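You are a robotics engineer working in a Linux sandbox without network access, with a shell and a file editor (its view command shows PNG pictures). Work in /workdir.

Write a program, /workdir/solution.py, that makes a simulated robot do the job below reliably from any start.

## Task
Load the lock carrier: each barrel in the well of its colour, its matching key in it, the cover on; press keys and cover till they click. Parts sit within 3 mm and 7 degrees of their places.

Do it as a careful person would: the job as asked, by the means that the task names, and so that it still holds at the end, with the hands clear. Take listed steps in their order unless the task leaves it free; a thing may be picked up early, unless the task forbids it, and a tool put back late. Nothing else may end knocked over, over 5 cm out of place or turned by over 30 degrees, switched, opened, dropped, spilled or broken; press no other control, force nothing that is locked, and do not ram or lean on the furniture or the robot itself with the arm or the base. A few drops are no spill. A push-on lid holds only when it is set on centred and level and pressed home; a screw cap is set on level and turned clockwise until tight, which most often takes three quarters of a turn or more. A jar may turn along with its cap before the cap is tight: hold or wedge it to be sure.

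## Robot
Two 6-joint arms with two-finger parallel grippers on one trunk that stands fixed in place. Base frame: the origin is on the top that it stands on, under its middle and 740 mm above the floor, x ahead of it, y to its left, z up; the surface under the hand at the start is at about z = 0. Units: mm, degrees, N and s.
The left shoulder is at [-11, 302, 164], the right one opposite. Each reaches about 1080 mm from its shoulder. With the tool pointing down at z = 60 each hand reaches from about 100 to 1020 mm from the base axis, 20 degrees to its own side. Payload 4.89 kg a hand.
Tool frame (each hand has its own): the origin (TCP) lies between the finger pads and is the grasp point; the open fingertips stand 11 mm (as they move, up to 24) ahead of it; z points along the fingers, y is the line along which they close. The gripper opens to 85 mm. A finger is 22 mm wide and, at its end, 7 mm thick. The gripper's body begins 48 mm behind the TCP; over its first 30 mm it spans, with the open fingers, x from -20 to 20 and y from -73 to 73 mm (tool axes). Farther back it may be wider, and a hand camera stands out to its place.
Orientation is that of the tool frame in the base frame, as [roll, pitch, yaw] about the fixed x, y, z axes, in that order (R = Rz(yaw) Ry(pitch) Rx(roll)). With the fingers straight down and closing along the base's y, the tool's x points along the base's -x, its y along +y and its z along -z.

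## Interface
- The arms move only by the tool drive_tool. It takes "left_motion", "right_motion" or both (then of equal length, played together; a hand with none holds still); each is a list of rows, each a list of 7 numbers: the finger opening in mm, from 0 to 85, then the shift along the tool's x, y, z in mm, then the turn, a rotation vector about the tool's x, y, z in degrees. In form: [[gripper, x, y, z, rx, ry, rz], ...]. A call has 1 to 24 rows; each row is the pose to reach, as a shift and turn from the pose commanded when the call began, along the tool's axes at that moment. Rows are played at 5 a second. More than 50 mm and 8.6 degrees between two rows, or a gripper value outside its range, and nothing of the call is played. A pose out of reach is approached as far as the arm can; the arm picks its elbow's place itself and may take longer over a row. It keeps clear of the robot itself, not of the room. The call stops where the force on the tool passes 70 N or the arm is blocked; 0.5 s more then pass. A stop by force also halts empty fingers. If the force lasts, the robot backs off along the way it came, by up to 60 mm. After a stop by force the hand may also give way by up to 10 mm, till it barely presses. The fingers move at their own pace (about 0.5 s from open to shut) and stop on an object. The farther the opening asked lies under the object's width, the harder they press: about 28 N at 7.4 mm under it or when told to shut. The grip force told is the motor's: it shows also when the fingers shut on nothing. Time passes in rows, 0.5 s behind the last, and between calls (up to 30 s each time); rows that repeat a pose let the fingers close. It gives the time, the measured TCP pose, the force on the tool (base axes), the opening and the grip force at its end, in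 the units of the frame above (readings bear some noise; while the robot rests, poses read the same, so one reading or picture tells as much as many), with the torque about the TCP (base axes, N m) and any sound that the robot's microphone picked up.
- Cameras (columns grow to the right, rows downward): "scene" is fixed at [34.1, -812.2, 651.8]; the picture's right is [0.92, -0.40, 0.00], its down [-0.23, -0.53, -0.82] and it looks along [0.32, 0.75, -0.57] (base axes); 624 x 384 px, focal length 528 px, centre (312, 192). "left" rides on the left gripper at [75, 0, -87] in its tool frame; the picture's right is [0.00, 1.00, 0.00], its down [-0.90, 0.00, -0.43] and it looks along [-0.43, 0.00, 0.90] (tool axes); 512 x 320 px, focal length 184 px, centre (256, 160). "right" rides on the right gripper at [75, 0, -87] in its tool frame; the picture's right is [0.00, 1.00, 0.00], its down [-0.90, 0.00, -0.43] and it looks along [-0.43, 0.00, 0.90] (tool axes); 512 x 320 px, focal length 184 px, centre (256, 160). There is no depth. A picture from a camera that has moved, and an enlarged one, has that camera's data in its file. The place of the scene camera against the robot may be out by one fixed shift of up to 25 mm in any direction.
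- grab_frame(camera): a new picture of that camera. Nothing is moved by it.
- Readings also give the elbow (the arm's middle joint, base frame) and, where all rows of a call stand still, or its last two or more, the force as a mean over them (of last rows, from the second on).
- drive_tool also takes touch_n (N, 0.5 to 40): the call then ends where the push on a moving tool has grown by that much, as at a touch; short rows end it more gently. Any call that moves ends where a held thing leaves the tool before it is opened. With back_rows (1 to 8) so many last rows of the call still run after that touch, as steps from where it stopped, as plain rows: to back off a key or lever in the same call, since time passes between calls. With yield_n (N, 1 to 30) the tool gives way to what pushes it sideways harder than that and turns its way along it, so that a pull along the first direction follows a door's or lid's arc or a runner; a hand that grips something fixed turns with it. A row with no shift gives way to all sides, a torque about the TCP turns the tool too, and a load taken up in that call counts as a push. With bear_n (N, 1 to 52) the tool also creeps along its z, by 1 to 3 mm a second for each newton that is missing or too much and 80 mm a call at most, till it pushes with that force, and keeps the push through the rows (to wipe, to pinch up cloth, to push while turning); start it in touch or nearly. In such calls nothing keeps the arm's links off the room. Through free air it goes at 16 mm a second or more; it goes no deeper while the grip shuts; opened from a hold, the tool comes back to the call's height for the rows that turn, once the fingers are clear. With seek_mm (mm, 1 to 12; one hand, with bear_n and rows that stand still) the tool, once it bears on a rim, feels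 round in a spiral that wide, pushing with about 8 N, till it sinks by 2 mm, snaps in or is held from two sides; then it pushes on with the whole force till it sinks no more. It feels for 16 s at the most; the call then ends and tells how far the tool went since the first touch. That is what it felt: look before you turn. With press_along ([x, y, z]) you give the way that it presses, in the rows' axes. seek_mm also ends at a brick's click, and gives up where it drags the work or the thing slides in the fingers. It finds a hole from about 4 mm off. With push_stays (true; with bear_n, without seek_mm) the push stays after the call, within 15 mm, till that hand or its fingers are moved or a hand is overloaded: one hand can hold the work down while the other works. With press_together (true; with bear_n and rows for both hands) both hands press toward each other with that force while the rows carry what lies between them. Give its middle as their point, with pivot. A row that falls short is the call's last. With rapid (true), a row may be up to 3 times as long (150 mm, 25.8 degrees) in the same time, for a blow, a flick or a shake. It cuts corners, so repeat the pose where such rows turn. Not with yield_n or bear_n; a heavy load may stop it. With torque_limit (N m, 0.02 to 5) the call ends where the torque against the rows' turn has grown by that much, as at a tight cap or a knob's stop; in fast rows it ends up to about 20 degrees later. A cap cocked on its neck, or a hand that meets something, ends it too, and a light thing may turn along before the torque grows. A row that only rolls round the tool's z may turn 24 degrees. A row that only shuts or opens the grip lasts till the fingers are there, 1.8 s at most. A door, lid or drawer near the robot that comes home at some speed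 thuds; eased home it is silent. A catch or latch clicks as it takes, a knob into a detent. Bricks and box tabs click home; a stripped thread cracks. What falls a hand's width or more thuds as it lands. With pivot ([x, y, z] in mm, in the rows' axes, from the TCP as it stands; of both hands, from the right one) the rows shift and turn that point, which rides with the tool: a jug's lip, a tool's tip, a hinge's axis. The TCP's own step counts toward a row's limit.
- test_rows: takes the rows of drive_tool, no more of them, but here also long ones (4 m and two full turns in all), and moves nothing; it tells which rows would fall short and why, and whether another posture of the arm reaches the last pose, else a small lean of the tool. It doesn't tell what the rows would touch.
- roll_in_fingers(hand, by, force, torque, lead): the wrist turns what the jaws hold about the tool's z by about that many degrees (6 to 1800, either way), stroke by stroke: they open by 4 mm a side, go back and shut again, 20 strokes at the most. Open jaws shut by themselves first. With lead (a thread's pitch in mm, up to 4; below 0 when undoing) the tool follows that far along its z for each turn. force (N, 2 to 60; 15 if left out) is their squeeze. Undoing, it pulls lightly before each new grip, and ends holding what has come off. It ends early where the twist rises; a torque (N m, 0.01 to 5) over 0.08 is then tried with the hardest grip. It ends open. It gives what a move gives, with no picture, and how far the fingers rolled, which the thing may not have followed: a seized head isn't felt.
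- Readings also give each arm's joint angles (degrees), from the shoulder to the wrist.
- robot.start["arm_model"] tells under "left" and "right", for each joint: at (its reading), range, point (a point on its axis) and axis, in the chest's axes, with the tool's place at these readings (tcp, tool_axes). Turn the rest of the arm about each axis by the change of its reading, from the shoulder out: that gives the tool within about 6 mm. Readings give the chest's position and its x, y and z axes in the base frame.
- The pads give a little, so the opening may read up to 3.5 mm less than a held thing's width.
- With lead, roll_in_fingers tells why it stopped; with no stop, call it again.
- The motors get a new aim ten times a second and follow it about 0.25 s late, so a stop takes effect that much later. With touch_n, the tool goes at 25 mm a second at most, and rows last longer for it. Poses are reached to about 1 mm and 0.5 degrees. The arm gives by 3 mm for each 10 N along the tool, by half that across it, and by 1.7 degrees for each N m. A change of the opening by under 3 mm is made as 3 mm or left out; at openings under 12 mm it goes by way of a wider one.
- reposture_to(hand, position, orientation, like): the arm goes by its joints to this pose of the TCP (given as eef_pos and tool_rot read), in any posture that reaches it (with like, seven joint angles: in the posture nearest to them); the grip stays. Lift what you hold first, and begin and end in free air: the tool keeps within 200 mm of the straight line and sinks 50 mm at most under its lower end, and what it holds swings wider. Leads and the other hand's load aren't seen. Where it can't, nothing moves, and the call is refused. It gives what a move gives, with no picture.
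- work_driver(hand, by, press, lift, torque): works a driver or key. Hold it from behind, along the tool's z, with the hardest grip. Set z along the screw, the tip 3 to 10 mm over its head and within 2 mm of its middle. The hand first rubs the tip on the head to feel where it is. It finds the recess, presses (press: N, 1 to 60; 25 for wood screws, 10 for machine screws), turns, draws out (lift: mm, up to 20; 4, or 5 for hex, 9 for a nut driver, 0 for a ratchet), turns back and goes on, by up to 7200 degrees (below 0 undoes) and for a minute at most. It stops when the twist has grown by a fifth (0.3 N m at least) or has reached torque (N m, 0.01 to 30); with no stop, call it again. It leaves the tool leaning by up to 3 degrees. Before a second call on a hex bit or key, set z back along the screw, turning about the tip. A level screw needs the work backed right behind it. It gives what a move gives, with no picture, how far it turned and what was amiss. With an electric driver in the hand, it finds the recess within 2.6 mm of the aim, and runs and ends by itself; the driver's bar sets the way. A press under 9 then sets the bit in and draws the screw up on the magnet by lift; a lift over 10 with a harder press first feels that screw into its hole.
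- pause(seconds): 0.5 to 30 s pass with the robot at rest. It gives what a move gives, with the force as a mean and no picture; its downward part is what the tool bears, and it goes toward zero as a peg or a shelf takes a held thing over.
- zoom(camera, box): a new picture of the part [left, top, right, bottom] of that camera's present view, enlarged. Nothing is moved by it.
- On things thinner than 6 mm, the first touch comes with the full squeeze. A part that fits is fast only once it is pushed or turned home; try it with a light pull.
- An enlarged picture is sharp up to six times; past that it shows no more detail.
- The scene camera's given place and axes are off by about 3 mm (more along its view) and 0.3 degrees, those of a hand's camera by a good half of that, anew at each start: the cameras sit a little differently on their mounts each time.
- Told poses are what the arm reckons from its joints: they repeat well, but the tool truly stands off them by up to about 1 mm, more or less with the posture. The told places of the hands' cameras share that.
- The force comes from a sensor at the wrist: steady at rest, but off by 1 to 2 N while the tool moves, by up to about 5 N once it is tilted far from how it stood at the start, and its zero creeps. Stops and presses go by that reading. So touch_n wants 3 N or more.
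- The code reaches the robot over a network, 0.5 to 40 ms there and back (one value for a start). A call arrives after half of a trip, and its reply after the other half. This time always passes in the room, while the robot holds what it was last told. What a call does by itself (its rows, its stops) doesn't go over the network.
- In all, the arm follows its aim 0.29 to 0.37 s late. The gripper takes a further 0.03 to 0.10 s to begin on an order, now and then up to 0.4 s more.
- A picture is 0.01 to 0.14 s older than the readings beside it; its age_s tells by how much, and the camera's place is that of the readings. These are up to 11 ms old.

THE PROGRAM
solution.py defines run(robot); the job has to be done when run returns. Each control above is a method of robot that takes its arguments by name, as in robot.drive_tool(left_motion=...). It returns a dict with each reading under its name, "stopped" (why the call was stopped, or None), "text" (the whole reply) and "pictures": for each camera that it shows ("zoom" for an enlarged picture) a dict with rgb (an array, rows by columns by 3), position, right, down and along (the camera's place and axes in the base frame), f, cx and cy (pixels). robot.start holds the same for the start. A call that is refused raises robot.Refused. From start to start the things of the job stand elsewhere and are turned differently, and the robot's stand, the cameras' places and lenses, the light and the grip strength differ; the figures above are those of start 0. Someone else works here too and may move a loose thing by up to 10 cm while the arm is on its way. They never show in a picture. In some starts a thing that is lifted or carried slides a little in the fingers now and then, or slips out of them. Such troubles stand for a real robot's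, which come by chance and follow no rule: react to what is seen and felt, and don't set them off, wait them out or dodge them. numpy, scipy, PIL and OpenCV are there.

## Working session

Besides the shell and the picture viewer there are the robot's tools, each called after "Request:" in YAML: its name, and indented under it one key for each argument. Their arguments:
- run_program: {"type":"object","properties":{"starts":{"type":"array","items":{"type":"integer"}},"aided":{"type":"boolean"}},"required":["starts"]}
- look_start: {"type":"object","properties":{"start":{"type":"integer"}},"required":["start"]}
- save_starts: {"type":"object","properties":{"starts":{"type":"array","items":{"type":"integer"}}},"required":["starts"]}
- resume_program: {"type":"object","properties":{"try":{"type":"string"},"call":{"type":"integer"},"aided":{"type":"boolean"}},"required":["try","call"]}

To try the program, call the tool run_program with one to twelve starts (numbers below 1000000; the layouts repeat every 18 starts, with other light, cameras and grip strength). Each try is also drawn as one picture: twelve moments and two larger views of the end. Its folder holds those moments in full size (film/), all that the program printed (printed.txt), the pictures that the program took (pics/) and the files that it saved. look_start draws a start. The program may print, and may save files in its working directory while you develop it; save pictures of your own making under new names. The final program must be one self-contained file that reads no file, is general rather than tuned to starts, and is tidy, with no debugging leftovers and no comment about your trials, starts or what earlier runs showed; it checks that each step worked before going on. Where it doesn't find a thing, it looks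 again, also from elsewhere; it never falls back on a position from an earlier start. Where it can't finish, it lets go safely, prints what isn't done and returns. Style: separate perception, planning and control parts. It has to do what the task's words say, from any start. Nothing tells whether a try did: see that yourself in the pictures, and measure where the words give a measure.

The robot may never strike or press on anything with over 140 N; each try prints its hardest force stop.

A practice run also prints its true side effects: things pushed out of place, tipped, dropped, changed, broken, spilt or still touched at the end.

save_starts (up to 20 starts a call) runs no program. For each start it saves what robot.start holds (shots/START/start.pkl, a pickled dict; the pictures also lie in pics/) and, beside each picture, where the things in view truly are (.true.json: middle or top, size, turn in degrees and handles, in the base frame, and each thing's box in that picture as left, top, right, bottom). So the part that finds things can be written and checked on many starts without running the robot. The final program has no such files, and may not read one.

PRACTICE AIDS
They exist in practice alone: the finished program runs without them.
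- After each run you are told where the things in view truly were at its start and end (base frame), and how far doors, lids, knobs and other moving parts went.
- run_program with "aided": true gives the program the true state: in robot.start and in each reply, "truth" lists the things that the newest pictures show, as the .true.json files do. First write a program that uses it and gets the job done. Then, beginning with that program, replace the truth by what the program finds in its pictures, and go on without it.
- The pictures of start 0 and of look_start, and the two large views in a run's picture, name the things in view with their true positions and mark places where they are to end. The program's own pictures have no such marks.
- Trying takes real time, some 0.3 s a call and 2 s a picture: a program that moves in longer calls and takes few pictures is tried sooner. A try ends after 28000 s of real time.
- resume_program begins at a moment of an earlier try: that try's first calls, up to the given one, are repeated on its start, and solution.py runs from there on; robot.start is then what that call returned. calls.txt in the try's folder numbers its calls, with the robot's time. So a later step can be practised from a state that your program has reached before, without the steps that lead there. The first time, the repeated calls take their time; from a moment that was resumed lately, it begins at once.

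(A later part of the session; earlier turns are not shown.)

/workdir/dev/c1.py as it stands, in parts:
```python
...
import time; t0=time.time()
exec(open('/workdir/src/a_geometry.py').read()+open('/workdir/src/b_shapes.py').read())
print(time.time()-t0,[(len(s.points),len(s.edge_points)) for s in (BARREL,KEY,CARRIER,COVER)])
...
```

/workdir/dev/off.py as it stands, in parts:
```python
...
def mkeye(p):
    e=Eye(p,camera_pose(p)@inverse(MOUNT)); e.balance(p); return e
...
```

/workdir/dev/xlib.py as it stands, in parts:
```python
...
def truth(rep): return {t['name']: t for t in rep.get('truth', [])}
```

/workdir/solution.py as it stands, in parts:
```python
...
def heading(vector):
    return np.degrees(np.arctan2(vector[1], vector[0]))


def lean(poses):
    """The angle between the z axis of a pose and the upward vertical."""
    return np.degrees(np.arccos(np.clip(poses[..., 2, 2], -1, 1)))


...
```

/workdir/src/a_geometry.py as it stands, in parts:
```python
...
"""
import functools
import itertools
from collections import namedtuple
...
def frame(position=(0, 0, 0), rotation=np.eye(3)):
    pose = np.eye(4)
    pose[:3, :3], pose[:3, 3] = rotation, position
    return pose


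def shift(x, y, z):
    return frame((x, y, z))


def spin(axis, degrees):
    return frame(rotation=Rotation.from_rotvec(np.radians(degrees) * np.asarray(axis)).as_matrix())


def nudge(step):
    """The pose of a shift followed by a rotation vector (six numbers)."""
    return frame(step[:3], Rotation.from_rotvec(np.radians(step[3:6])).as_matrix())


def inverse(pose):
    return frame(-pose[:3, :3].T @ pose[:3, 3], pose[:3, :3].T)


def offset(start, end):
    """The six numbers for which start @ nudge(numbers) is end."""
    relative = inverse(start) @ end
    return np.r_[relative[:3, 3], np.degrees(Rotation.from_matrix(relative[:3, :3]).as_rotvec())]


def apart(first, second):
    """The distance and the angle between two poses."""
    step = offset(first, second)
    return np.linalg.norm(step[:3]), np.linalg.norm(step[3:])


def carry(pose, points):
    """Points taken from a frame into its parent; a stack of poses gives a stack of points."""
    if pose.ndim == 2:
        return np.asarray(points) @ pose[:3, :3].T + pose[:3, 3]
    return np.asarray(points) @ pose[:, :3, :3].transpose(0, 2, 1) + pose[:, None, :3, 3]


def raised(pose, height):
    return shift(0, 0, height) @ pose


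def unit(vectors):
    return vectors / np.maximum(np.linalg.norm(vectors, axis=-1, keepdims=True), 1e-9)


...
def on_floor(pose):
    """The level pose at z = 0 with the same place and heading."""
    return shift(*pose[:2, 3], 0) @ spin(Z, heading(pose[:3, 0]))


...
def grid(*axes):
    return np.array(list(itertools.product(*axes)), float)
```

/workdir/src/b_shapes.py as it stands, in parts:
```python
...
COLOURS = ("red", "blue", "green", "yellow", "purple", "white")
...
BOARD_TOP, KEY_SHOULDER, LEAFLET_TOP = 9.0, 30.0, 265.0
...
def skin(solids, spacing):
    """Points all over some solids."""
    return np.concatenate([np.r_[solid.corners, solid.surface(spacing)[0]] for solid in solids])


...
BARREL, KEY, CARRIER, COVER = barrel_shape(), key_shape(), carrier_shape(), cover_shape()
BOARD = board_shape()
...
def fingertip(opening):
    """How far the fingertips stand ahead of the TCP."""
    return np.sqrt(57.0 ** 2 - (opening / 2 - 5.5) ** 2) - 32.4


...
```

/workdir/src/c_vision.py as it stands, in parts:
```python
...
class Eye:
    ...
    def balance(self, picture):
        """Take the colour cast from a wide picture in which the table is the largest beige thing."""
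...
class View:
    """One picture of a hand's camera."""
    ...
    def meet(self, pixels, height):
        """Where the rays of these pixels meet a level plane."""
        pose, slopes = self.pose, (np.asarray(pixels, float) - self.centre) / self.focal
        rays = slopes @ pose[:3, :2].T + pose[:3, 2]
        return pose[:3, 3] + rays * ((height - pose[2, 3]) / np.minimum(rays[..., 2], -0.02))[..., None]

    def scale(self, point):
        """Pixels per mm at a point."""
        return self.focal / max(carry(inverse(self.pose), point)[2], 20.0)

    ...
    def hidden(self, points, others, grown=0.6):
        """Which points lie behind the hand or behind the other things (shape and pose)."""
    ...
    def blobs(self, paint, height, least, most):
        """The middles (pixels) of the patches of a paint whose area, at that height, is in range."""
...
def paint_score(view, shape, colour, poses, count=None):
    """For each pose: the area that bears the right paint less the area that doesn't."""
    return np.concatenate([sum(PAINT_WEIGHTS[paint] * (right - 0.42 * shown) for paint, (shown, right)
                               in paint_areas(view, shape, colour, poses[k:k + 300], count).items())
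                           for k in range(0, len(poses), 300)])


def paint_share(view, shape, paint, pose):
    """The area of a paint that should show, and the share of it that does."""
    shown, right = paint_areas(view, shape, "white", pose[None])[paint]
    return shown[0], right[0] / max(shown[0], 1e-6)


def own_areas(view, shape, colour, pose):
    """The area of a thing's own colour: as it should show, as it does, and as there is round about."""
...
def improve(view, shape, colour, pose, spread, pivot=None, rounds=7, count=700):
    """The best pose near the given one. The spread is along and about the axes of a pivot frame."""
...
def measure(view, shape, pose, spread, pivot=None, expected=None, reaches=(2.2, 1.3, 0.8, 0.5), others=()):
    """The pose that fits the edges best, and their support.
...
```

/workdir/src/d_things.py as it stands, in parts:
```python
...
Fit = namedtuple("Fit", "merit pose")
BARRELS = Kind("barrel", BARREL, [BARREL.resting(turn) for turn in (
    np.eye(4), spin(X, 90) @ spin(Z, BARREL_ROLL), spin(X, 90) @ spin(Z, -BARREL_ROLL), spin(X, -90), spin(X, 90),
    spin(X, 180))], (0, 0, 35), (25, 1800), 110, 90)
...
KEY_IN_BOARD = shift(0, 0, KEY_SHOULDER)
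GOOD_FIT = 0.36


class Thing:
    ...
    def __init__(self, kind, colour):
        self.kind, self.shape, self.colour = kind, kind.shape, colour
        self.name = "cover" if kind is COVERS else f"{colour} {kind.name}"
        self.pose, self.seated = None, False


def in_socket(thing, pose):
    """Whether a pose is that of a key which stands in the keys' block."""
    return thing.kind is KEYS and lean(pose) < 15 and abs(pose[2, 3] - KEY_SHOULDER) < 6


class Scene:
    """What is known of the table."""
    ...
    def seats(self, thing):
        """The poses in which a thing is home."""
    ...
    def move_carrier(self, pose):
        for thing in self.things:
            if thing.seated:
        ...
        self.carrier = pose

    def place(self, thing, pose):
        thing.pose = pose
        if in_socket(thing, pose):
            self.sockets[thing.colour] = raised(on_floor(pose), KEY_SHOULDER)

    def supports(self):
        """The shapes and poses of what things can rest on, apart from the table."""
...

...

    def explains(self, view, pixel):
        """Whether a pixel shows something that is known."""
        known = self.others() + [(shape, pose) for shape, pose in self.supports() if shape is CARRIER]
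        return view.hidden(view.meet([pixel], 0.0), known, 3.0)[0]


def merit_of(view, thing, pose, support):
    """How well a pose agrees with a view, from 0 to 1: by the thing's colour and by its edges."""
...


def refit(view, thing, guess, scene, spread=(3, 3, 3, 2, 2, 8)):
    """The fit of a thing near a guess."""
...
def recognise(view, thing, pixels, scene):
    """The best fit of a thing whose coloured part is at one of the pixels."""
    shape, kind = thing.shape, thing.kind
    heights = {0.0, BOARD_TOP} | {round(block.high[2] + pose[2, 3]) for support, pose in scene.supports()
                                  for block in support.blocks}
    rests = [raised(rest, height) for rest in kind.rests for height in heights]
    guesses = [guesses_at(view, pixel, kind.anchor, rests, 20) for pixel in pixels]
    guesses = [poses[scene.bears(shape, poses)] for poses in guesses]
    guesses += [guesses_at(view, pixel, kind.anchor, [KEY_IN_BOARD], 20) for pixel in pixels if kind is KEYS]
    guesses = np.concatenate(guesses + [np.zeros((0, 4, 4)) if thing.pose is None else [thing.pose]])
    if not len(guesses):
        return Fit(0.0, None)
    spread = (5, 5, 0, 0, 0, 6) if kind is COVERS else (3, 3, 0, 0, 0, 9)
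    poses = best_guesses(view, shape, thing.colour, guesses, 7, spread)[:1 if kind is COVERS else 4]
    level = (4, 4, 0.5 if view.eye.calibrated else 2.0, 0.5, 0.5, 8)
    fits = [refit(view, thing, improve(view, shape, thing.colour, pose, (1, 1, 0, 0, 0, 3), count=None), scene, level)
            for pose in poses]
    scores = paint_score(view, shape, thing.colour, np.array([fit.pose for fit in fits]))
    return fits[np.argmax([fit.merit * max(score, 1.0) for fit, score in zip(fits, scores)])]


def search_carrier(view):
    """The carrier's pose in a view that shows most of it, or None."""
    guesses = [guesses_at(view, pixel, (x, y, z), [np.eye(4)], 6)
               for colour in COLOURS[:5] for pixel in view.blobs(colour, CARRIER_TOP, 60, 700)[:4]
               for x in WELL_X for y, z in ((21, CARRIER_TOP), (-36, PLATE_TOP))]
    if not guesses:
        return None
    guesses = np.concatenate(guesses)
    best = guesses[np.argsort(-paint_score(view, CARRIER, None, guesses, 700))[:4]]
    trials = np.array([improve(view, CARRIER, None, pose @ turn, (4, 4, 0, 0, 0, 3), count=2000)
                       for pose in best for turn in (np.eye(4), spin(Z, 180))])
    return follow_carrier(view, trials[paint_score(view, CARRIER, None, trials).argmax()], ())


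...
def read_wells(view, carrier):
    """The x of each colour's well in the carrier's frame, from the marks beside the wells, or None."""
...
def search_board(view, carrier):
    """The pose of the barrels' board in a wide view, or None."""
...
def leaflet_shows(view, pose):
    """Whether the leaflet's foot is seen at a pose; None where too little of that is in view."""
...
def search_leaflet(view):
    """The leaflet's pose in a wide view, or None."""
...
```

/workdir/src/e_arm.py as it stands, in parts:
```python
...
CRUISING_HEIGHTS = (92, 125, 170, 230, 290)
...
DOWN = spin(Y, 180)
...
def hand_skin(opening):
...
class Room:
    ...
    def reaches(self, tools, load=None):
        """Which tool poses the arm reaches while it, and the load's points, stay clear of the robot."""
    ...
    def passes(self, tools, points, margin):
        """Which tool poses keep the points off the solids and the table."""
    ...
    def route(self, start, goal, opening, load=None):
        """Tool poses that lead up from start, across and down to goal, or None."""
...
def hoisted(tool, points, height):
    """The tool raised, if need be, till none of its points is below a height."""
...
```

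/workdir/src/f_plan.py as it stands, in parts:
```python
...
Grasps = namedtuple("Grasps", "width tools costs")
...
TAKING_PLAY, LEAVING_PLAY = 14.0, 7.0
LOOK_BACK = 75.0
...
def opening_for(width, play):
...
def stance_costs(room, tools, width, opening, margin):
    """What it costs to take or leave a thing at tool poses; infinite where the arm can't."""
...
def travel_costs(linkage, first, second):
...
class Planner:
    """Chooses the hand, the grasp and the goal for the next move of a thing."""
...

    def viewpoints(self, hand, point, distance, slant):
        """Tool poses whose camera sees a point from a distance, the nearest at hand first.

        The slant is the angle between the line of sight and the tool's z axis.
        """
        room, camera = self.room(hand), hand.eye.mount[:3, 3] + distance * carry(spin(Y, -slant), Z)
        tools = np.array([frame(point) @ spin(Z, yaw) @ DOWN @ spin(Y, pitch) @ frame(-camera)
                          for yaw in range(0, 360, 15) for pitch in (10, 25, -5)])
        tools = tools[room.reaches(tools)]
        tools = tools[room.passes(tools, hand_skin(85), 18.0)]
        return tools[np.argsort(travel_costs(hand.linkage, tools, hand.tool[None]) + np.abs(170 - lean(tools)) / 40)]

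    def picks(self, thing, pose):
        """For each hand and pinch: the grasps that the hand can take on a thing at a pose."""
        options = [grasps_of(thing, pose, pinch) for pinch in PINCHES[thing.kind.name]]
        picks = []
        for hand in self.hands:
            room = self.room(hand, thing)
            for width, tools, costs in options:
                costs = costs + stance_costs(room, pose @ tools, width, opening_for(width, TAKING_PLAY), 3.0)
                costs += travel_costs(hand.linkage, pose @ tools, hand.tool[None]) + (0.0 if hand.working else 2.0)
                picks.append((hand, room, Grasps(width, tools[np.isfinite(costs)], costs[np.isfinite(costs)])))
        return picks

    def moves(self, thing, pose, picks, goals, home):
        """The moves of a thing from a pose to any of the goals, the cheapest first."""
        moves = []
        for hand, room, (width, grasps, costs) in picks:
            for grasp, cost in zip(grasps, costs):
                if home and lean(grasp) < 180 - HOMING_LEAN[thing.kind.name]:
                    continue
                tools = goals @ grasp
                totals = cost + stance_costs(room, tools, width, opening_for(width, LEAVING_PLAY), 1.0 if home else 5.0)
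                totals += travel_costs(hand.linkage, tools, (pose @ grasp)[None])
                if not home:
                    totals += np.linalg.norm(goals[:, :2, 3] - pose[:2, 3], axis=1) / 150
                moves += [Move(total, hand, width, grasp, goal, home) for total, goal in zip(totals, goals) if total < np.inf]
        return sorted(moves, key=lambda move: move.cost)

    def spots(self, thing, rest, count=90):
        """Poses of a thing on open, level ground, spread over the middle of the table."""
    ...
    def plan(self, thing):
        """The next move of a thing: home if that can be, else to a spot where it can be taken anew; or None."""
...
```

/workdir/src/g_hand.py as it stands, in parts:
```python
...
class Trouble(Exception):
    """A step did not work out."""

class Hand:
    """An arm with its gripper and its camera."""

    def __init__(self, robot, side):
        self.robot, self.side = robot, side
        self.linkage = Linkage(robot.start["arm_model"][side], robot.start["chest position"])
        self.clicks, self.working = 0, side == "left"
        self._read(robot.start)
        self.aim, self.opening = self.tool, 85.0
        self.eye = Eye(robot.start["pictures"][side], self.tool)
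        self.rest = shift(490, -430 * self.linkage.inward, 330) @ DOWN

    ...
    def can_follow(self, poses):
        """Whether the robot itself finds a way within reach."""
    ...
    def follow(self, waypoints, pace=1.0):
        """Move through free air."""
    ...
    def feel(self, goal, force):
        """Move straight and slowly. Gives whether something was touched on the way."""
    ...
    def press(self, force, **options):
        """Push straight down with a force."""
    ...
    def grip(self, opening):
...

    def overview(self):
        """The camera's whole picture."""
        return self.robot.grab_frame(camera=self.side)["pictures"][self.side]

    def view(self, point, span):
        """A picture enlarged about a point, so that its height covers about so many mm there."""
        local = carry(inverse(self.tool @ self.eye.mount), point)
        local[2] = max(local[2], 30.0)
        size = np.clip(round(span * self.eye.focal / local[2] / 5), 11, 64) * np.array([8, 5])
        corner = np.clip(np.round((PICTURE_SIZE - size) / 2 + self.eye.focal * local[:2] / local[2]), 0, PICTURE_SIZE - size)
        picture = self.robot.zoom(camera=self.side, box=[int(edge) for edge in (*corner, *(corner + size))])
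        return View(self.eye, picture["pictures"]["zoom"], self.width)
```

```bash
cd /workdir; python - <<'E'
p='src/f_plan.py'; s=open(p).read()
a=s.index('    def viewpoints('); b=s.index('    def picks(')
s=s[:a]+'''    def viewpoints(self, hand, point, distance, slant, facing):
        """Tool poses whose camera sees a point from a distance, those nearest to a heading first.

        The slant is the angle between the line of sight and the tool's z axis.
        """
        room, camera = self.room(hand), hand.eye.mount[:3, 3] + distance * carry(spin(Y, -slant), Z)
        turns = sorted(itertools.product(range(-60, 61, 15), (10, 25, -5)), key=lambda turn: abs(turn[0]) + 2 * abs(turn[1] - 11))
        tools = np.array([frame(point) @ spin(Z, facing + yaw) @ DOWN @ spin(Y, pitch) @ frame(-camera) for yaw, pitch in turns])
        tools = tools[room.reaches(tools)]
        return tools[room.passes(tools, hand_skin(85), 18.0)]

    def _shunned(self, hand, tools):
        """An extra cost for tool poses like those at which the hand has failed."""
        costs = np.zeros(len(tools))
        for failed in hand.failures:
            costs += 3.0 * ((np.abs(tools - failed)[:, :3, :3].max((1, 2)) < 0.2) & (np.abs(tools - failed).max((1, 2)) < 15))
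        return costs

'''+s[b:]
s=s.replace('''                costs += travel_costs(hand.linkage, pose @ tools, hand.tool[None]) + (0.0 if hand.working else 2.0)
''','''                costs += travel_costs(hand.linkage, pose @ tools, hand.tool[None]) + self._shunned(hand, pose @ tools)
                costs += 0.0 if hand.working else 2.0
''')
s=s.replace('''                totals += travel_costs(hand.linkage, tools, (pose @ grasp)[None])
''','''                totals += travel_costs(hand.linkage, tools, (pose @ grasp)[None]) + self._shunned(hand, tools)
''')
s+='''
    def onward(self, hand, move):
        """The move for what a hand holds, as it lies in the fingers now; or None."""
        thing = hand.load
        picks = [(hand, self.room(hand, thing), Grasps(move.width, inverse(hand.held)[None], [0.0]))]
        moves = self.moves(thing, hand.tool @ hand.held, picks, self.scene.seats(thing), True) if move.home else []
        moves = moves or ([] if move.home else self.moves(thing, move.goal, picks, move.goal[None], False))
        for rest in thing.kind.rests[:2]:
            moves = moves or self.moves(thing, hand.tool @ hand.held, picks, self.spots(thing, rest), False)
        return next(iter(moves), None)
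'''
open(p,'w').write(s)

p='src/g_hand.py'; s=open(p).read()
s=s.replace('''        self.clicks, self.working = 0, side == "left"
''','''        self.clicks, self.working, self.failures = 0, True, []
        self.load = self.held = None
''')
s=s.replace('''    """An arm with its gripper and its camera."""''','''    """An arm with its gripper and its camera. While it has a load, held is that thing's pose in the tool frame."""''')
a=s.index('    def overview(self):'); b=s.index('    def view(self')
s=s[:a]+'''    def overview(self, balance=False):
        """The camera's whole picture."""
        picture = self.robot.grab_frame(camera=self.side)["pictures"][self.side]
        if balance:
            self.eye.balance(picture)
        return View(self.eye, picture, self.width)

'''+s[b:]
s+='''

class Crew:
    """Both hands. One works while the other rests."""

    def __init__(self, robot, scene):
        self.hands = [Hand(robot, side) for side in ("left", "right")]
        self.planner = Planner(scene, self.hands)

    def rise(self):
        """Lift the hands above everything on the table, before any of it is known."""
        for hand in self.hands:
            hand.follow([hoisted(hand.tool, hand_skin(85), LEAFLET_TOP + 50)])

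    def by_readiness(self):
        return sorted(self.hands, key=lambda hand: not hand.working)

    def park(self, hand):
        if hand.working:
            self._go(hand, hand.rest, hand.opening)
            hand.working = False

    def travel(self, hand, goal, opening):
        """Bring a hand over the things to a pose."""
        for other in self.hands:
            if other is not hand:
                self.park(other)
        hand.working = True
        self._go(hand, goal, opening)

    def _go(self, hand, goal, opening):
        load = None if hand.load is None else swept(hand.load.shape, hand.held)
        room = self.planner.room(hand, hand.load)
        way = room.route(hand.tool, goal, max(hand.width, opening), load)
        if way is None or not hand.can_follow(way):
            raise Trouble(f"the {hand.side} arm finds no way")
        hand.opening = opening
        hand.follow(way)
'''
open(p,'w').write(s)

p='src/e_arm.py'; s=open(p).read()
s+='''

def swept(shape, held):
    """Points, in the tool frame, of the space that a held thing takes even if it swings between the pads."""
    return np.concatenate([carry(spin(Y, angle) @ held, shape.skin[::3]) for angle in (-45, 0, 45)])
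'''
open(p,'w').write(s)

p='src/d_things.py'; s=open(p).read()
s=s.replace("GOOD_FIT = 0.36\n","FAIR_FIT, SURE_FIT = 0.27, 0.45\n")
s=s.replace('''        self.pose, self.seated = None, False
''','''        self.pose, self.merit = None, 0.0
        self.seated = self.clicked = False

    def forget(self):
        self.pose, self.merit = None, 0.0
''')
s=s.replace('''    def place(self, thing, pose):
        thing.pose = pose
        if in_socket(thing, pose):
            self.sockets[thing.colour] = raised(on_floor(pose), KEY_SHOULDER)
''','''    def place(self, thing, fit):
        thing.merit, thing.pose = fit
        if in_socket(thing, fit.pose):
            self.sockets[thing.colour] = raised(on_floor(fit.pose), KEY_SHOULDER)

    def seat_near(self, thing, pose):
        """The seat that is nearest to a pose."""
        return min(self.seats(thing), key=lambda seat: apart(seat, pose)[1])
''')
s=s.replace('''    def explains(self, view, pixel):
        """Whether a pixel shows something that is known."""
        known = self.others() + [(shape, pose) for shape, pose in self.supports() if shape is CARRIER]
''','''    def explains(self, view, pixel, with_carrier):
        """Whether a pixel shows something that is known."""
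        known = self.others() + [(shape, pose) for shape, pose in self.supports() if shape is CARRIER and with_carrier]
''')
s=s.replace('''    guesses = np.concatenate(guesses + [np.zeros((0, 4, 4)) if thing.pose is None else [thing.pose]])
    if not len(guesses):
        return Fit(0.0, None)
''','''    guesses += [[thing.pose]] if thing.pose is not None else []
    guesses += [scene.seats(thing)] if scene.wells else []
    guesses = np.concatenate(guesses + [np.zeros((0, 4, 4))])
    if not len(pixels) or not len(guesses):
        return Fit(0.0, None)
''')
s=s.replace('''def search_carrier(view):''','''def fit_held(view, thing, guess, scene):
    """The fit of a thing between the fingers, where it may have slid or swung."""
    pivot = view.tool @ shift(0, 0, 15)
    steps = grid((-8, -4, 0, 4, 8), [0], (-8, -4, 0, 4, 8), [0], range(-90, 91, 10), (-20, 0, 20))

    def settle(start):
        pose = improve(view, thing.shape, thing.colour, start, (1.5, 0.2, 1.5, 0.5, 3, 3), pivot, count=1500)
        pose, support = measure(view, thing.shape, pose, (4, 0.6, 4, 2, 6, 6), pivot, expected=start)
        return Fit(merit_of(view, thing, pose, support), pose)

    fit = settle(guess)
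    if fit.merit > SURE_FIT:
        return fit
    guesses = np.array([pivot @ nudge(step) @ inverse(pivot) @ guess for step in steps])
    best = guesses[np.argsort(-paint_score(view, thing.shape, thing.colour, guesses, 700))[:4]]
    return max([fit] + [settle(start) for start in best], key=lambda option: option.merit)


def is_gone(view, thing, scene):
    """Whether a view shows that a thing is not where it was."""
    anchor = carry(thing.pose, [thing.kind.anchor])
    shown, right, _ = own_areas(view, thing.shape, thing.colour, thing.pose)
    return (shown > 120 and right < 0.2 * shown and view.scale(anchor[0]) > 0.38
            and not view.hidden(anchor, scene.others(thing), 4.0)[0])


def search_carrier(view):''')
s=s.replace("def fit_held(view, thing, guess, scene):","def fit_held(view, thing, guess):")
open(p,'w').write(s)
E
cat > src/h_lookout.py <<'E'


# ======================================================================================
# Control: looking
# ======================================================================================

# Points of the table to look at from above, and the hand's heading there. The first three cover it.
STATIONS = [(340, -60, 0), (320, 190, 0), (320, -290, 0), (200, 100, 90), (200, -160, -90), (440, 300, 60),
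            (440, -350, -60), (430, 0, 180), (280, 330, -60), (280, -380, 60), (300, 0, 90)]


class Lookout:
    """Takes the cameras to where they can see, and keeps the scene up to date."""

    def __init__(self, scene, crew):
        self.scene, self.crew = scene, crew

    def stand(self, hands, point, distance, slant, facing):
        """Bring the camera of one of the hands over a point. Gives that hand, or None."""
        for hand in hands:
            for tool in self.crew.planner.viewpoints(hand, point, distance, slant, facing)[:3]:
                with contextlib.suppress(Trouble):
                    self.crew.travel(hand, tool, hand.opening if hand.load else 85)
                    return hand
        return None

    def visit(self, x, y, facing, thorough=False):
        """Look down on a stretch of the table for whatever is missing. A thorough look takes in the carrier's top."""
        scene, point = self.scene, np.array([x, y, 0.0])
        hand = self.stand(self.crew.by_readiness(), point, 450, 9.5, facing)
        if hand is None:
            return
        wide = hand.overview(balance=True)
        self.review(wide)
        if not self.find_carrier(hand, wide):
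            return
        if scene.leaflet is None:
            scene.leaflet = search_leaflet(wide)
        if scene.board is None:
            scene.board = search_board(wide, scene.carrier)
        for side in (1, -1):
            self.identify(hand, hand.view(point + side * 105 * unit(hand.tool[:3, 0] * (1, 1, 0)), 290), thorough)

    def survey(self):
        """Find the carrier and all the things."""
        for k, station in enumerate(STATIONS):
            if k < 3 or self.scene.carrier is None or any(thing.pose is None for thing in self.scene.things):
                self.visit(*station)
        if self.scene.carrier is None:
            raise Trouble("the carrier is nowhere to be seen")

    def find(self, thing, near):
        """Find a thing again that was last seen near a point."""
        nearby = [] if near is None else [(*near[:2], facing) for facing in (0, 100, -100)]
        for station in nearby + STATIONS:
            if thing.pose is None:
                self.visit(*station, thorough=True)
        if thing.pose is None:
            raise Trouble("it is nowhere to be seen")

    def find_carrier(self, hand, wide):
        """Whether the carrier's pose is known, after a search if it is no longer where it was."""
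        scene = self.scene
        if scene.carrier is not None:
            area, share = paint_share(wide, CARRIER, "label", scene.carrier)
            if area < 1500 or share > 0.35:
                return True
        rough = search_carrier(wide)
        if rough is not None:
            close = hand.view(rough[:3, 3], 330)
            carrier = search_carrier(close)
            wells = carrier is not None and (scene.wells or read_wells(close, carrier))
            if wells:
                scene.move_carrier(carrier)
                scene.wells = wells
        return scene.carrier is not None

    def review(self, wide):
        """Forget what a wide view shows to have been moved."""
        scene = self.scene
        for thing in scene.things:
            if thing.pose is not None and not thing.seated and is_gone(wide, thing, scene):
                thing.forget()
        if scene.leaflet is not None and leaflet_shows(wide, scene.leaflet) is False:
            moved = search_leaflet(wide)
            scene.leaflet = scene.leaflet if moved is None else moved
        if scene.board is not None:
            area, share = paint_share(wide, BOARD, "dark", scene.board)
            moved = search_board(wide, scene.carrier) if area > 15000 and share < 0.7 else None
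            scene.board = scene.board if moved is None else moved

    def identify(self, hand, view, thorough=False):
        """Look closely at each unexplained patch that has the colour of a missing thing."""
        for colour in ("maroon", *COLOURS):
            things = [thing for thing in self.scene.things if thing.colour == colour and not thing.seated]
            for pixel in view.blobs(colour, 35, *things[0].kind.patch)[:10] if things else []:
                if any(thing.merit < SURE_FIT for thing in things) and not self.scene.explains(view, pixel, not thorough):
                    thing, fit = self.examine(hand, things, view.meet(pixel, 35))
                    if fit.merit > max(FAIR_FIT, thing.merit):
                        self.scene.place(thing, fit)

    def examine(self, hand, things, point):
        """Which of some things of one colour fits best about a point, and that fit."""
        kind = things[0].kind
        view = hand.view(point, kind.search_span)
        pixels = [pixel for pixel in view.blobs(things[0].colour, point[2], *kind.patch)
                  if np.linalg.norm(view.meet(pixel, point[2]) - point) < 0.25 * kind.search_span][:3]
        return max(((thing, recognise(view, thing, pixels, self.scene)) for thing in things), key=lambda pair: pair[1].merit)

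    def inspect(self, hand, thing):
        """From just above a thing: measure it, and see that its neighbours are where they were."""
        point = carry(thing.pose, thing.kind.anchor)
        wide = hand.overview()
        self.review(wide)
        self.identify(hand, wide)
        point = point if thing.pose is None else carry(thing.pose, thing.kind.anchor)
        fit = self.examine(hand, [thing], point)[1]
        if fit.merit < FAIR_FIT:
            thing.forget()
            raise Trouble("it is no longer where it was")
        self.scene.place(thing, fit)

    def calibrate(self, hand):
        """Learn how a camera sits on its mount from three views of the carrier."""
        scene = self.scene
        for turn in (0, 25, -25):
            if hand.eye.calibrated:
                return
            views = []
            for facing in (-80, 0, 80):
                if self.stand([hand], scene.carrier[:3, 3], 270, 15, facing + turn):
                    if not views:
                        self.find_carrier(hand, hand.overview(balance=True))
                    views.append(hand.view(scene.carrier[:3, 3], 240))
            if len(views) > 1:
                error, carrier, mismatch = calibrate(views, scene.carrier, scene.others())
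                if mismatch < 0.35:
                    hand.eye.error, hand.eye.calibrated = error, True
                    scene.move_carrier(on_floor(carrier))

    def in_hand(self, hand, span):
        """Measure how the load lies in the fingers. Gives the view."""
        thing, guess = hand.load, hand.tool @ hand.held
        view = hand.view(carry(guess, thing.kind.anchor), span)
        fit = fit_held(view, thing, guess)
        if fit.merit < FAIR_FIT:
            raise Trouble("it does not lie in the fingers as it should")
        hand.held = inverse(view.tool) @ fit.pose
        return view

    def follow_carrier(self, hand, view):
        """Measure the carrier in a view, and search for it if it is not where it was."""
        scene = self.scene
        others = scene.others(hand.load) + ([(hand.load.shape, hand.tool @ hand.held)] if hand.load else [])
        carrier = follow_carrier(view, scene.carrier, others)
        if carrier is None:
            carrier = search_carrier(hand.overview(), others)
        if carrier is None:
            raise Trouble("the carrier is no longer where it was")
        scene.move_carrier(carrier)

    def in_seat(self, hand, thing):
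        """From just above the carrier: measure a thing that has been let go at its seat."""
        view = hand.view(carry(thing.pose, thing.kind.anchor), thing.kind.span + 40)
        self.follow_carrier(hand, view)
        guess = improve(view, thing.shape, thing.colour, thing.pose, (0.7, 0.7, 1.5, 1, 1, 2), count=1500)
        fit = refit(view, thing, guess, self.scene, (2, 2, 4, 3, 3, 5))
        if fit.merit < FAIR_FIT:
            thing.forget()
            raise Trouble("it is not seen in its place")
        self.scene.place(thing, fit)
E
cat > src/i_job.py <<'E'


# ======================================================================================
# Control: taking, placing and pressing
# ======================================================================================

LOW_HOVER, ENTERED = 27.0, 10.0
PRESSES = {"barrel": (10, 18), "key": (14, 24, 34), "cover": (14, 24, 34, 48)}
FINGER_PRESSES = (15, 30, 42, 52)


def backed(tool, distance):
    return tool @ shift(0, 0, -distance)


def is_near(first, second, distance, angle):
    return np.all(np.array(apart(first, second)) < (distance, angle))


class Worker:
    """The skills of the job."""

    def __init__(self, scene, crew, lookout):
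        self.scene, self.crew, self.lookout, self.planner = scene, crew, lookout, crew.planner

    def approach(self, thing):
        """Bring a hand just above a thing, measured from there. Gives the move to make."""
        hand = None
        for _ in range(5):
            move = self.planner.plan(thing)
            if move is None:
                raise Trouble("no hand can take it where it is")
            above = backed(thing.pose @ move.grasp, LOOK_BACK)
            if move.hand is hand and is_near(hand.tool, above, 25, 16):
                return move
            hand = move.hand
            self.lookout.calibrate(hand)
            with blamed_on(hand, thing.pose @ move.grasp):
                self.crew.travel(hand, above, opening_for(move.width, TAKING_PLAY))
            self.lookout.inspect(hand, thing)
        raise Trouble("it does not keep still")

    def take(self, thing, move):
        """Grip a thing and lift it clear."""
        hand, tool = move.hand, thing.pose @ move.grasp
        hand.opening = opening = opening_for(move.width, TAKING_PLAY)
        with blamed_on(hand, tool):
            hand.follow([backed(tool, LOOK_BACK), backed(tool, 32)], pace=0.6)
            blocked = hand.feel(tool, 4.0) and not is_near(hand.tool, tool, 2.5, 3)
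            if not blocked:
                hand.grip(0)
            if blocked or abs(hand.width - move.width + 1) > 3:
                hand.grip(opening)
                hand.follow([backed(tool, LOOK_BACK)], pace=0.5)
                raise Trouble("the fingers did not get hold of it")
        hand.load, hand.held = thing, inverse(hand.tool) @ thing.pose
        thing.forget()
        hand.follow([raised(tool, 30)], pace=0.25)
        hand.follow([hoisted(hand.aim, swept(thing.shape, hand.held), CRUISING_HEIGHTS[0])], pace=0.6)
        self.check_grip(hand, move)

    @staticmethod
    def check_grip(hand, move):
        if hand.width < move.width - 4:
            raise Trouble("it slipped out of the fingers")

    def bring(self, hand, move):
        """Carry the load till it hangs over its goal. Gives the move as it then stands."""
        thing = hand.load
        for _ in range(4):
            tool = move.goal @ inverse(hand.held)
            with blamed_on(hand, tool):
                self.crew.travel(hand, hoisted(tool, np.r_[hand_skin(round(move.width)), swept(thing.shape, hand.held)],
                                               CRUISING_HEIGHTS[0]), 0)
            self.check_grip(hand, move)
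            view = self.lookout.in_hand(hand, 150)
            if move.home:
                self.lookout.follow_carrier(hand, view)
            move = self.planner.onward(hand, move)
            if move is None:
                raise Trouble("it cannot be set down as it lies in the fingers")
            if is_near(tool, move.goal @ inverse(hand.held), 12, 10):
                return move
        raise Trouble("it does not keep still")

    def lower(self, hand, move):
        """Line the load up just over its goal and lower it to a touch. Gives the goal as measured."""
        thing, goal = hand.load, move.goal
        tool = goal @ inverse(hand.held)
        hand.follow([raised(tool, hand.tool[2, 3] - tool[2, 3]), raised(tool, LOW_HOVER + 4)], pace=0.5)
        for _ in range(3):
            self.check_grip(hand, move)
            view = self.lookout.in_hand(hand, thing.kind.span + 30)
            if move.home:
                self.lookout.follow_carrier(hand, view)
                goal = self.scene.seat_near(thing, goal)
            before, tool = tool, goal @ inverse(hand.held)
            if not is_near(before, tool, 14, 20):
                raise Trouble("it or its place has moved")
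            hand.follow([raised(tool, LOW_HOVER)], pace=0.3)
            if is_near(before, tool, 2, 3):
                break
        hand.feel(raised(tool, -3), 4.0)
        self.check_grip(hand, move)
        return goal

    def insert(self, hand, move):
        """Put the load into its seat and press it home."""
        thing, clicks = hand.load, hand.clicks
        for width in (3, 4, 5):
            goal = self.lower(hand, move)

            def height():
                return (hand.tool @ hand.held - goal)[2, 3]

            if height() > ENTERED:
                hand.press(8, seek_mm=width)
            if height() <= ENTERED:
                break
            hand.follow([raised(hand.aim, LOW_HOVER + 4 - height())], pace=0.3)
        else:
            raise Trouble("it does not go in")
        for force in PRESSES[thing.kind.name]:
            if height() > 1.5 if thing.kind is BARRELS else hand.clicks == clicks:
                hand.press(force)
        thing.clicked = hand.clicks > clicks

    def let_go(self, hand, width):
        """Open the fingers and draw them back; the load is then where the hand had it."""
        thing, hand.load = hand.load, None
        thing.pose = hand.tool @ hand.held
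        hand.grip(opening_for(width, LEAVING_PLAY))
        hand.follow([backed(hand.aim, 25)], pace=0.25)
        hand.follow([backed(hand.aim, LOOK_BACK - 25)], pace=0.6)

    def transfer(self, thing):
        """Make one move with a thing. If that fails with the thing in the fingers, it is put back."""
        move = self.approach(thing)
        hand, origin = move.hand, thing.pose
        try:
            self.take(thing, move)
            move = self.bring(hand, move)
            with blamed_on(hand, move.goal @ inverse(hand.held)):
                self.insert(hand, move) if move.home else self.lower(hand, move)
        except Trouble:
            if hand.load:
                self.put_back(hand, move._replace(goal=origin, home=False))
            raise
        self.let_go(hand, move.width)
        if move.home:
            self.lookout.in_seat(hand, thing)

    def put_back(self, hand, move):
        thing = hand.load
        if hand.width < move.width - 4:
            hand.load = None
            return
        tool = move.goal @ inverse(hand.held)
        try:
            self.crew.travel(hand, raised(tool, LOW_HOVER + 20), 0)
            hand.feel(raised(tool, -3), 4.0)
        except Trouble:
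            hand.feel(raised(hand.tool, -hand.tool[2, 3]), 4.0)
        self.let_go(hand, move.width)
        thing.merit = 0.0

    def push(self, thing):
        """Press a thing that sits in its seat home with the shut fingers."""
        top = thing.pose @ shift(0, 0, thing.shape.corners[:, 2].max())
        tools = np.array([on_floor(top) @ shift(0, 0, top[2, 3] + fingertip(0)) @ spin(Z, yaw) @ DOWN @ spin(Y, 0)
                          for yaw in range(0, 360, 90)])
        for hand in self.crew.by_readiness():
            costs = stance_costs(self.planner.room(hand, thing), tools, 0, 0, 1.0)
            if np.isfinite(costs).any():
                break
        else:
            raise Trouble("no hand can press it")
        tool, clicks = tools[costs.argmin()], hand.clicks
        self.crew.travel(hand, backed(tool, 25), 0)
        hand.feel(raised(tool, -8), 4.0)
        for force in FINGER_PRESSES:
            if hand.clicks == clicks:
                hand.press(force)
        thing.clicked = hand.clicks > clicks
        hand.follow([backed(tool, LOOK_BACK)], pace=0.5)
        hand.grip(40)
        self.lookout.in_seat(hand, thing)


# ======================================================================================
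# The job
# ======================================================================================

ATTEMPTS = 9


class Job:
    """Barrels, keys and cover, each in its turn and checked before the next."""

    def __init__(self, robot):
        self.scene = Scene()
        self.crew = Crew(robot, self.scene)
        self.lookout = Lookout(self.scene, self.crew)
        self.worker = Worker(self.scene, self.crew, self.lookout)

    def sits(self, thing, rise):
        """Whether a thing is in its seat, or no more than so much above it."""
        step = offset(self.scene.seat_near(thing, thing.pose), thing.pose)
        return np.hypot(*step[:2]) < 2.7 and -2.5 < step[2] < rise and np.linalg.norm(step[3:]) < 6.5

    def load(self, thing):
        """Get one thing home."""
        last_seen, pushes = None, 0
        for _ in range(ATTEMPTS):
            try:
                if thing.pose is None:
                    self.lookout.find(thing, last_seen)
                if not self.sits(thing, ENTERED):
                    self.worker.transfer(thing)
                elif pushes < 2:
                    pushes += 1
                    self.worker.push(thing)
                thing.seated = self.sits(thing, 2.5) and (thing.kind is BARRELS or thing.clicked or pushes == 2)
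                if thing.seated:
                    return
            except Trouble as trouble:
                print(f"{thing.name}: {trouble}")
                last_seen = self.crew.by_readiness()[0].tool[:3, 3]
        raise Trouble(f"the {thing.name} could not be put in its place")

    def do(self):
        self.crew.rise()
        self.lookout.survey()
        for thing in self.scene.things:
            self.load(thing)

    def finish(self):
        """Take the hands away and tell what is not done."""
        for hand in self.crew.hands:
            with contextlib.suppress(Trouble):
                self.crew.park(hand)
        left = [thing.name for thing in self.scene.things if not thing.seated]
        silent = [thing.name for thing in self.scene.things if thing.seated and thing.kind is not BARRELS and not thing.clicked]
        if left:
            print("Not done:", ", ".join(left))
        if silent:
            print("Pressed home, but no click was heard:", ", ".join(silent))
        if not left and not silent:
            print("The carrier is loaded.")


def run(robot):
    job = Job(robot)
    try:
        job.do()
    except Trouble as trouble:
        print(f"Giving up: {trouble}")
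    finally:
        job.finish()
E
python - <<'E'
p='/workdir/src/g_hand.py'; s=open(p).read()
s=s.replace('''class Hand:''','''@contextlib.contextmanager
def blamed_on(hand, tool):
    """If what follows does not work out, the planner is to shun this pose of the hand."""
    try:
        yield
    except Trouble:
        hand.failures.append(tool)
        raise


class Hand:''')
open(p,'w').write(s)
p='/workdir/src/a_geometry.py'; s=open(p).read()
s=s.replace("import functools\n","import contextlib\nimport functools\n")
open(p,'w').write(s)
p='/workdir/src/d_things.py'; s=open(p).read()
s=s.replace("def search_carrier(view):","def search_carrier(view, others=()):").replace("trials).argmax()], ())","trials).argmax()], others)")
open(p,'w').write(s)
E
cat > dev/t6.py <<'E'
exec(open('/workdir/dev/off.py').read())
for run in sorted(glob.glob('/workdir/runs/01[23]_*')):
    J=json.load(open(run+'/truth.json')); T=J['T']; fs=[f for f in sorted(glob.glob(run+'/pics/*.png')) if '/000_' not in f]
    ps=[(s,load(f)) for (s,tag),f in zip(J['log'],fs) if tag=='wide']
    tl=T['lock carrier leaflet']; P=shift(*tl['centre'][:2],0)@spin(Z,tl['yaw']+90)@shift(-96.5,0,0); out=[]; t0=time.time()
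    C=shift(*T['lock carrier']['centre'][:2],0)@spin(Z,T['lock carrier']['yaw'])
    for s,p in ps:
        v=View(mkeye(p),p,85); l=search_leaflet(v); c=search_carrier(v)
        out.append([None if l is None else offset(Q,l)[[0,1,5]].round().astype(int).tolist() for Q,l in ((P,l),(C,c))]+np.round(paint_share(v,CARRIER,'label',C),2).tolist())
    print(run[-2:],out,round(time.time()-t0,1))
E
python dev/t6.py
```

```text
36 [[[0, -2, -1], [3, 0, 0], 3956.87, 0.86], [[1, 0, -1], [2, -1, 0], 3413.3, 0.91], [[-1, 0, 0], [1, 0, 0], 3442.23, 0.82]] 12.8
38 [[[4, -10, 0], [-1, 0, 0], 3848.74, 0.92], [[3, -2, -1], [-1, 0, 0], 3129.13, 0.88], [[-4, -4, 0], [2, 0, 0], 3660.54, 0.86]] 12.9
41 [[[-3, -6, 0], [2, -1, 0], 3844.0, 0.87], [[-2, 3, -1], [2, -1, 0], 3795.5, 0.85], [[-1, -2, 0], [0, 1, 0], 2979.8, 0.75]] 13.3
43 [[[-3, 2, -2], [0, -1, 0], 3871.31, 0.81], [[-1, 6, -2], [1, -2, -1], 3148.11, 0.68], [[-1, 2, -1], [1, 1, 0], 3664.0, 0.82]] 13.7
47 [[[-39, -10, 2], [0, 4, 0], 3886.21, 0.71], [[2, -1, 0], [0, 3, 0], 3188.05, 0.7], [[2, -2, 0], [-1, 2, 0], 3630.29, 0.84]] 13.0
50 [[[0, -88, 0], [-1, -3, 0], 3904.27, 0.86], [[0, 1, -1], [-1, -3, 0], 3232.36, 0.84], [[-1, -3, 1], [3, -2, 0], 3602.63, 0.85]] 12.8
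52 [[[2, 4, 0], [-2, 0, 1], 3922.41, 0.87], [[2, 10, 0], [-2, -1, 1], 3291.6, 0.85], [[-2, 2, 1], [0, 0, 1], 3545.31, 0.87]] 12.5
53 [[[2, 3, -1], [2, 1, 0], 3854.54, 0.84], [[3, 21, -1], [2, 0, 0], 3137.56, 0.78], [[-4, -64, 4], [0, 1, 0], 3651.19, 0.91]] 13.2
```

```bash
cd /workdir; cat > dev/hook.py <<'E'


# ---- development logging ----
import time as _time, pickle as _pickle, traceback as _tb
_LOG = []; _S = dict(calls=0, t=0, truth={}, cpu=_time.process_time())
def _log(*a):
    _LOG.append('[%d t%.0f] ' % (_S['calls'], _S['t']) + ' '.join(str(x) for x in a))
    with open('log.txt', 'a') as f: f.write(_LOG[-1] + '\n')
def _r(v, n=1): return np.round(np.asarray(v, float), n).tolist()
def _d(shape, pose): return 'None' if pose is None else '%s yaw %.0f lean %.0f' % (_r(carry(pose, shape.middle)), heading(pose[:3, 0]), lean(pose))
def _wrap(cls, name, after):
    f = getattr(cls, name)
    def g(self, *a, **k):
        pre = getattr(self, 'aim', None); t0 = _time.process_time()
        r = f(self, *a, **k); _S['dt'] = _time.process_time() - t0; _S['pre'] = pre; after(self, r, *a, **k); return r
    setattr(cls, name, g)
def _mv(m): return 'None' if m is None else '%s cost %.1f w %.0f home %s tilt-in-thing %.0f goal %s tool lean %.0f' % (m.hand.side, m.cost, m.width, m.home, 180 - lean(m.grasp), _r(m.goal[:3, 3], 0), 180 - lean(m.goal @ m.grasp))
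_wrap(Planner, 'plan', lambda s, r, th: _log('plan', th.name, _mv(r), 'cpu %.1f' % _S['dt']))
_wrap(Planner, 'onward', lambda s, r, h, m: _log('  onward', _mv(r)))
_wrap(Scene, 'place', lambda s, r, th, fit: _log('  place', th.name, '%.2f' % fit.merit, _d(th.shape, fit.pose),
      'seat', _r(offset(s.seat_near(th, fit.pose), fit.pose)) if apart(s.seat_near(th, fit.pose), fit.pose)[0] < 20 else '-'))
_wrap(Lookout, 'examine', lambda s, r, h, ths, p: r[1].merit < SURE_FIT and _log('  weak', r[0].name, '%.2f' % r[1].merit, _r(p, 0)))
_wrap(Lookout, 'visit', lambda s, r, *a, **k: _log('visited', a, 'board', _d(BOARD, s.scene.board), 'leaflet', None if s.scene.leaflet is None else _r(s.scene.leaflet[:2, 3], 0), 'missing', [t.name for t in s.scene.things if t.pose is None]))
_wrap(Hand, 'feel', lambda s, r, goal, f: _log('  feel', r, 'off', _r(s.tool[:3, 3] - goal[:3, 3]), 'rot', _r(offset(goal, s.tool)[3:]), 'f', _r(s.force), 'w', s.width, 'clicks', s.clicks))
_wrap(Hand, 'press', lambda s, r, f, **k: _log('  press', f, k, 'moved', _r(s.tool[:3, 3] - _S['pre'][:3, 3]), 'f', _r(s.force), 'clicks', s.clicks))
_wrap(Hand, 'grip', lambda s, r, o: _log('  grip', o, 'w', s.width, 'moved', _r(s.tool[:3, 3] - _S['pre'][:3, 3]), 'f', _r(s.force)))
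_mc = Scene.move_carrier
def _move(s, p):
    if s.carrier is None or apart(s.carrier, p)[0] > 0.8: _log('  carrier', _d(CARRIER, p), '' if s.carrier is None else _r(offset(s.carrier, p)[[0, 1, 5]]))
    _mc(s, p)
Scene.move_carrier = _move
_fh = fit_held
def fit_held(view, thing, guess):
    r = _fh(view, thing, guess); _log('  held', thing.name, '%.2f' % r.merit, _r(offset(guess, r.pose))); return r
_fc = follow_carrier
def follow_carrier(view, guess, others):
    r = _fc(view, guess, others)
    if r is None: _log('  follow_carrier failed')
    return r
_cal = calibrate
def calibrate(*a):
    r = _cal(*a); _log('  calibrate', len(a[0]), _r(r[0], 2), '%.2f' % r[2]); return r
_ig = is_gone
def is_gone(view, thing, scene):
    r = _ig(view, thing, scene)
    if r: _log('  GONE', thing.name, _r(own_areas(view, thing.shape, thing.colour, thing.pose), 0))
    return r
_ti = Trouble.__init__
def _tinit(s, m): _log('TROUBLE', m); _ti(s, m)
Trouble.__init__ = _tinit
def _dump(job, name):
    sc = job.scene
    _pickle.dump(dict(carrier=sc.carrier, wells=sc.wells, board=sc.board, leaflet=sc.leaflet, sockets=sc.sockets, poses=[t.pose for t in sc.things],
                      eyes=[(h.eye.error, h.eye.cast) for h in job.crew.hands]), open(name, 'wb'))
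_wrap(Lookout, 'survey', lambda s, r: _dump(s, 'scene.pkl'))
_run = run
def run(robot):
    class Spy:
        def __getattr__(s, n):
            f = getattr(robot, n)
            if not callable(f) or n == 'Refused': return f
            def g(**k):
                _S['calls'] += 1
                r = f(**k); _S['t'] = r.get('t', _S['t'])
                if r.get('stopped') and 'as much as was asked' not in r['stopped']: _log('  STOPPED', r['stopped'][:150])
                if r.get('heard'): _log('  heard', r['heard'])
                return r
            return g
    try: _run(Spy())
    except Exception: _log(_tb.format_exc()); raise
    print('calls', _S['calls'], 'cpu %.0f' % (_time.process_time() - _S['cpu']))
E
cat > dev/build.sh <<'E'
cd /workdir; cat src/[a-z]_*.py > solution.py; for f in "$@"; do cat dev/$f.py >> solution.py; done; python -c "import solution" && wc -l solution.py
E
sh dev/build.sh hook; python -m pyflakes solution.py 2>/dev/null | head
```

```text
1939 solution.py
```

Request:
run_program:
  starts: [0,2]

```text
start 0: the program ran to its end; ended at 287 s after 205 calls; force stops 0; side effects: none; picture: runs/014_start0/film.png
truly, at the start (base frame, mm): lock carrier middle [277.0, -73.0, 17.0], turned 134.0 degrees; red lock barrel middle [220.0, 118.0, 30.0], turned 54.0 degrees; blue lock barrel middle [216.0, 170.0, 30.0], turned 55.0 degrees; green lock barrel middle [350.0, 87.0, 30.0], turned -159.0 degrees; yellow lock barrel middle [255.0, 223.0, 30.0], turned -153.0 degrees; purple lock barrel middle [272.0, 154.0, 30.0], turned -153.0 degrees; white lock barrel middle [435.0, 149.0, 30.0], turned 45.0 degrees; red door key middle [308.0, -250.0, 32.0], turned -77.0 degrees; blue door key middle [253.0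, -263.0, 32.0], turned -77.0 degrees; green door key middle [209.0, -318.0, 32.0], turned -77.0 degrees; yellow door key middle [318.0, -293.0, 32.0], turned -77.0 degrees; purple door key middle [199.0, -275.0, 32.0], turned -77.0 degrees; white door key middle [263.0, -306.0, 32.0], turned -77.0 degrees; clear carrier cover middle [422.0, 253.0, 37.0], turned 15.0 degrees; lock carrier leaflet middle [606.0, -113.0, 133.0], turned -89.0 degrees; barrel board middle [330.0, 173.0, 5.0], turned -91.0 degrees
truly, at the end (base frame, mm): lock carrier middle [277.0, -73.0, 17.0], turned 134.0 degrees; red lock barrel middle [340.0, -138.0, 37.0], turned 135.0 degrees; blue lock barrel middle [314.0, -111.0, 37.0], turned 134.0 degrees; green lock barrel middle [290.0, -86.0, 37.0], turned 135.0 degrees; yellow lock barrel middle [265.0, -60.0, 37.0], turned 134.0 degrees; purple lock barrel middle [239.0, -34.0, 37.0], turned 133.0 degrees; white lock barrel middle [214.0, -9.0, 37.0], turned 135.0 degrees; red door key middle [335.0, -142.0, 68.0], turned -35.0 degrees; blue door key middle [253.0, -263.0, 32.0], turned -77.0 degrees; green door key middle [209.0, -318.0, 32.0], turned -77.0 degrees; yellow door key middle [318.0, -293.0, 32.0], turned -77.0 degrees; purple door key middle [199.0, -275.0, 32.0], turned -77.0 degrees; white door key middle [263.0, -306.0, 32.0], turned -77.0 degrees; clear carrier cover middle [422.0, 253.0, 37.0], turned 15.0 degrees; lock carrier leaflet middle [606.0, -113.0, 133.0], turned -89.0 degrees; key board middle [258.0, -284.0, 15.0], turned -77.0 degrees
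red key: no hand can take it where it is
red key: no hand can take it where it is
red key: no hand can take it where it is
red key: no hand can take it where it is
red key: no hand can take it where it is
red key: no hand can take it where it is
red key: no hand can take it where it is
red key: no hand can take it where it is
Giving up: the red key could not be put in its place
Not done: red key, blue key, green key, yellow key, purple key, white key, cover
calls 205 cpu 80

start 2: the program ran to its end; ended at 212 s after 141 calls; force stops 0; side effects: none; picture: runs/014_start2/film.png
truly, at the start (base frame, mm): lock carrier middle [243.0, -145.0, 17.0], turned 169.0 degrees; red lock barrel middle [348.0, 160.0, 30.0], turned 39.0 degrees; blue lock barrel middle [227.0, 159.0, 30.0], turned 109.0 degrees; green lock barrel middle [371.0, -8.0, 21.0], turned 177.0 degrees; yellow lock barrel middle [467.0, 163.0, 16.0], turned -83.0 degrees; purple lock barrel middle [221.0, 79.0, 30.0], turned 34.0 degrees; white lock barrel middle [435.0, 23.0, 21.0], turned -22.0 degrees; red door key middle [326.0, -339.0, 32.0], turned -89.0 degrees; blue door key middle [270.0, -340.0, 32.0], turned -89.0 degrees; yellow door key middle [327.0, -383.0, 32.0], turned -89.0 degrees; purple door key middle [214.0, -341.0, 32.0], turned -89.0 degrees; white door key middle [271.0, -384.0, 32.0], turned -89.0 degrees; clear carrier cover middle [310.0, 227.0, 56.0], turned 5.0 degrees; lock carrier leaflet middle [587.0, -93.0, 133.0], turned -95.0 degrees; heavy stapler lever middle [811.0, 100.0, 370.0], turned to -0.0 degrees (shut 0.0, open 72.0); staple strip middle [830.0, 100.0, 240.0], turned 90.0 degrees
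truly, at the end (base frame, mm): lock carrier middle [243.0, -145.0, 17.0], turned 169.0 degrees; red lock barrel middle [331.0, -162.0, 37.0], turned 170.0 degrees; blue lock barrel middle [296.0, -155.0, 37.0], turned 169.0 degrees; green lock barrel middle [260.0, -149.0, 37.0], turned 172.0 degrees; yellow lock barrel middle [467.0, 163.0, 16.0], turned -83.0 degrees; purple lock barrel middle [221.0, 79.0, 30.0], turned 34.0 degrees; white lock barrel middle [435.0, 23.0, 21.0], turned -22.0 degrees; red door key middle [326.0, -339.0, 32.0], turned -89.0 degrees; blue door key middle [270.0, -340.0, 32.0], turned -89.0 degrees; yellow door key middle [327.0, -383.0, 32.0], turned -89.0 degrees; purple door key middle [214.0, -341.0, 32.0], turned -89.0 degrees; white door key middle [271.0, -384.0, 32.0], turned -89.0 degrees; clear carrier cover middle [310.0, 227.0, 56.0], turned 5.0 degrees; eyelet press lever middle [811.0, 540.0, 370.0], turned to -0.0 degrees (shut 0.0, open 72.0); seal press lever middle [815.0, 320.0, 335.0], turned to -0.0 degrees (shut 0.0, open 72.0); comb binder lever middle [820.0, -630.0, 382.0], turned to -0.0 degrees (shut 0.0, open 72.0)
truly, parts that move: heavy stapler lever turns from 0 (shut) to 72 (open) degrees: -0 at the start, -0 to -0 on the way, -0 at the end; comb binder lever turns from 0 (shut) to 72 (open) degrees: -0 at the start, -0 to -0 on the way, -0 at the end; eyelet press lever turns from 0 (shut) to 72 (open) degrees: -0 at the start, -0 to -0 on the way, -0 at the end; seal press lever turns from 0 (shut) to 72 (open) degrees: -0 at the start, -0 to -0 on the way, -0 at the end
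green barrel: the left arm stopped in row 4 (left hand): the held thing left the tool; the commanded pose is now the measured one
yellow barrel: no hand can take it where it is
yellow barrel: no hand can take it where it is
yellow barrel: no hand can take it where it is
yellow barrel: no hand can take it where it is
yellow barrel: no hand can take it where it is
yellow barrel: no hand can take it where it is
yellow barrel: no hand can take it where it is
yellow barrel: no hand can take it where it is
yellow barrel: no hand can take it where it is
Giving up: the yellow barrel could not be put in its place
Not done: yellow barrel, purple barrel, white barrel, red key, blue key, green key, yellow key, purple key, white key, cover
calls 141 cpu 91
```

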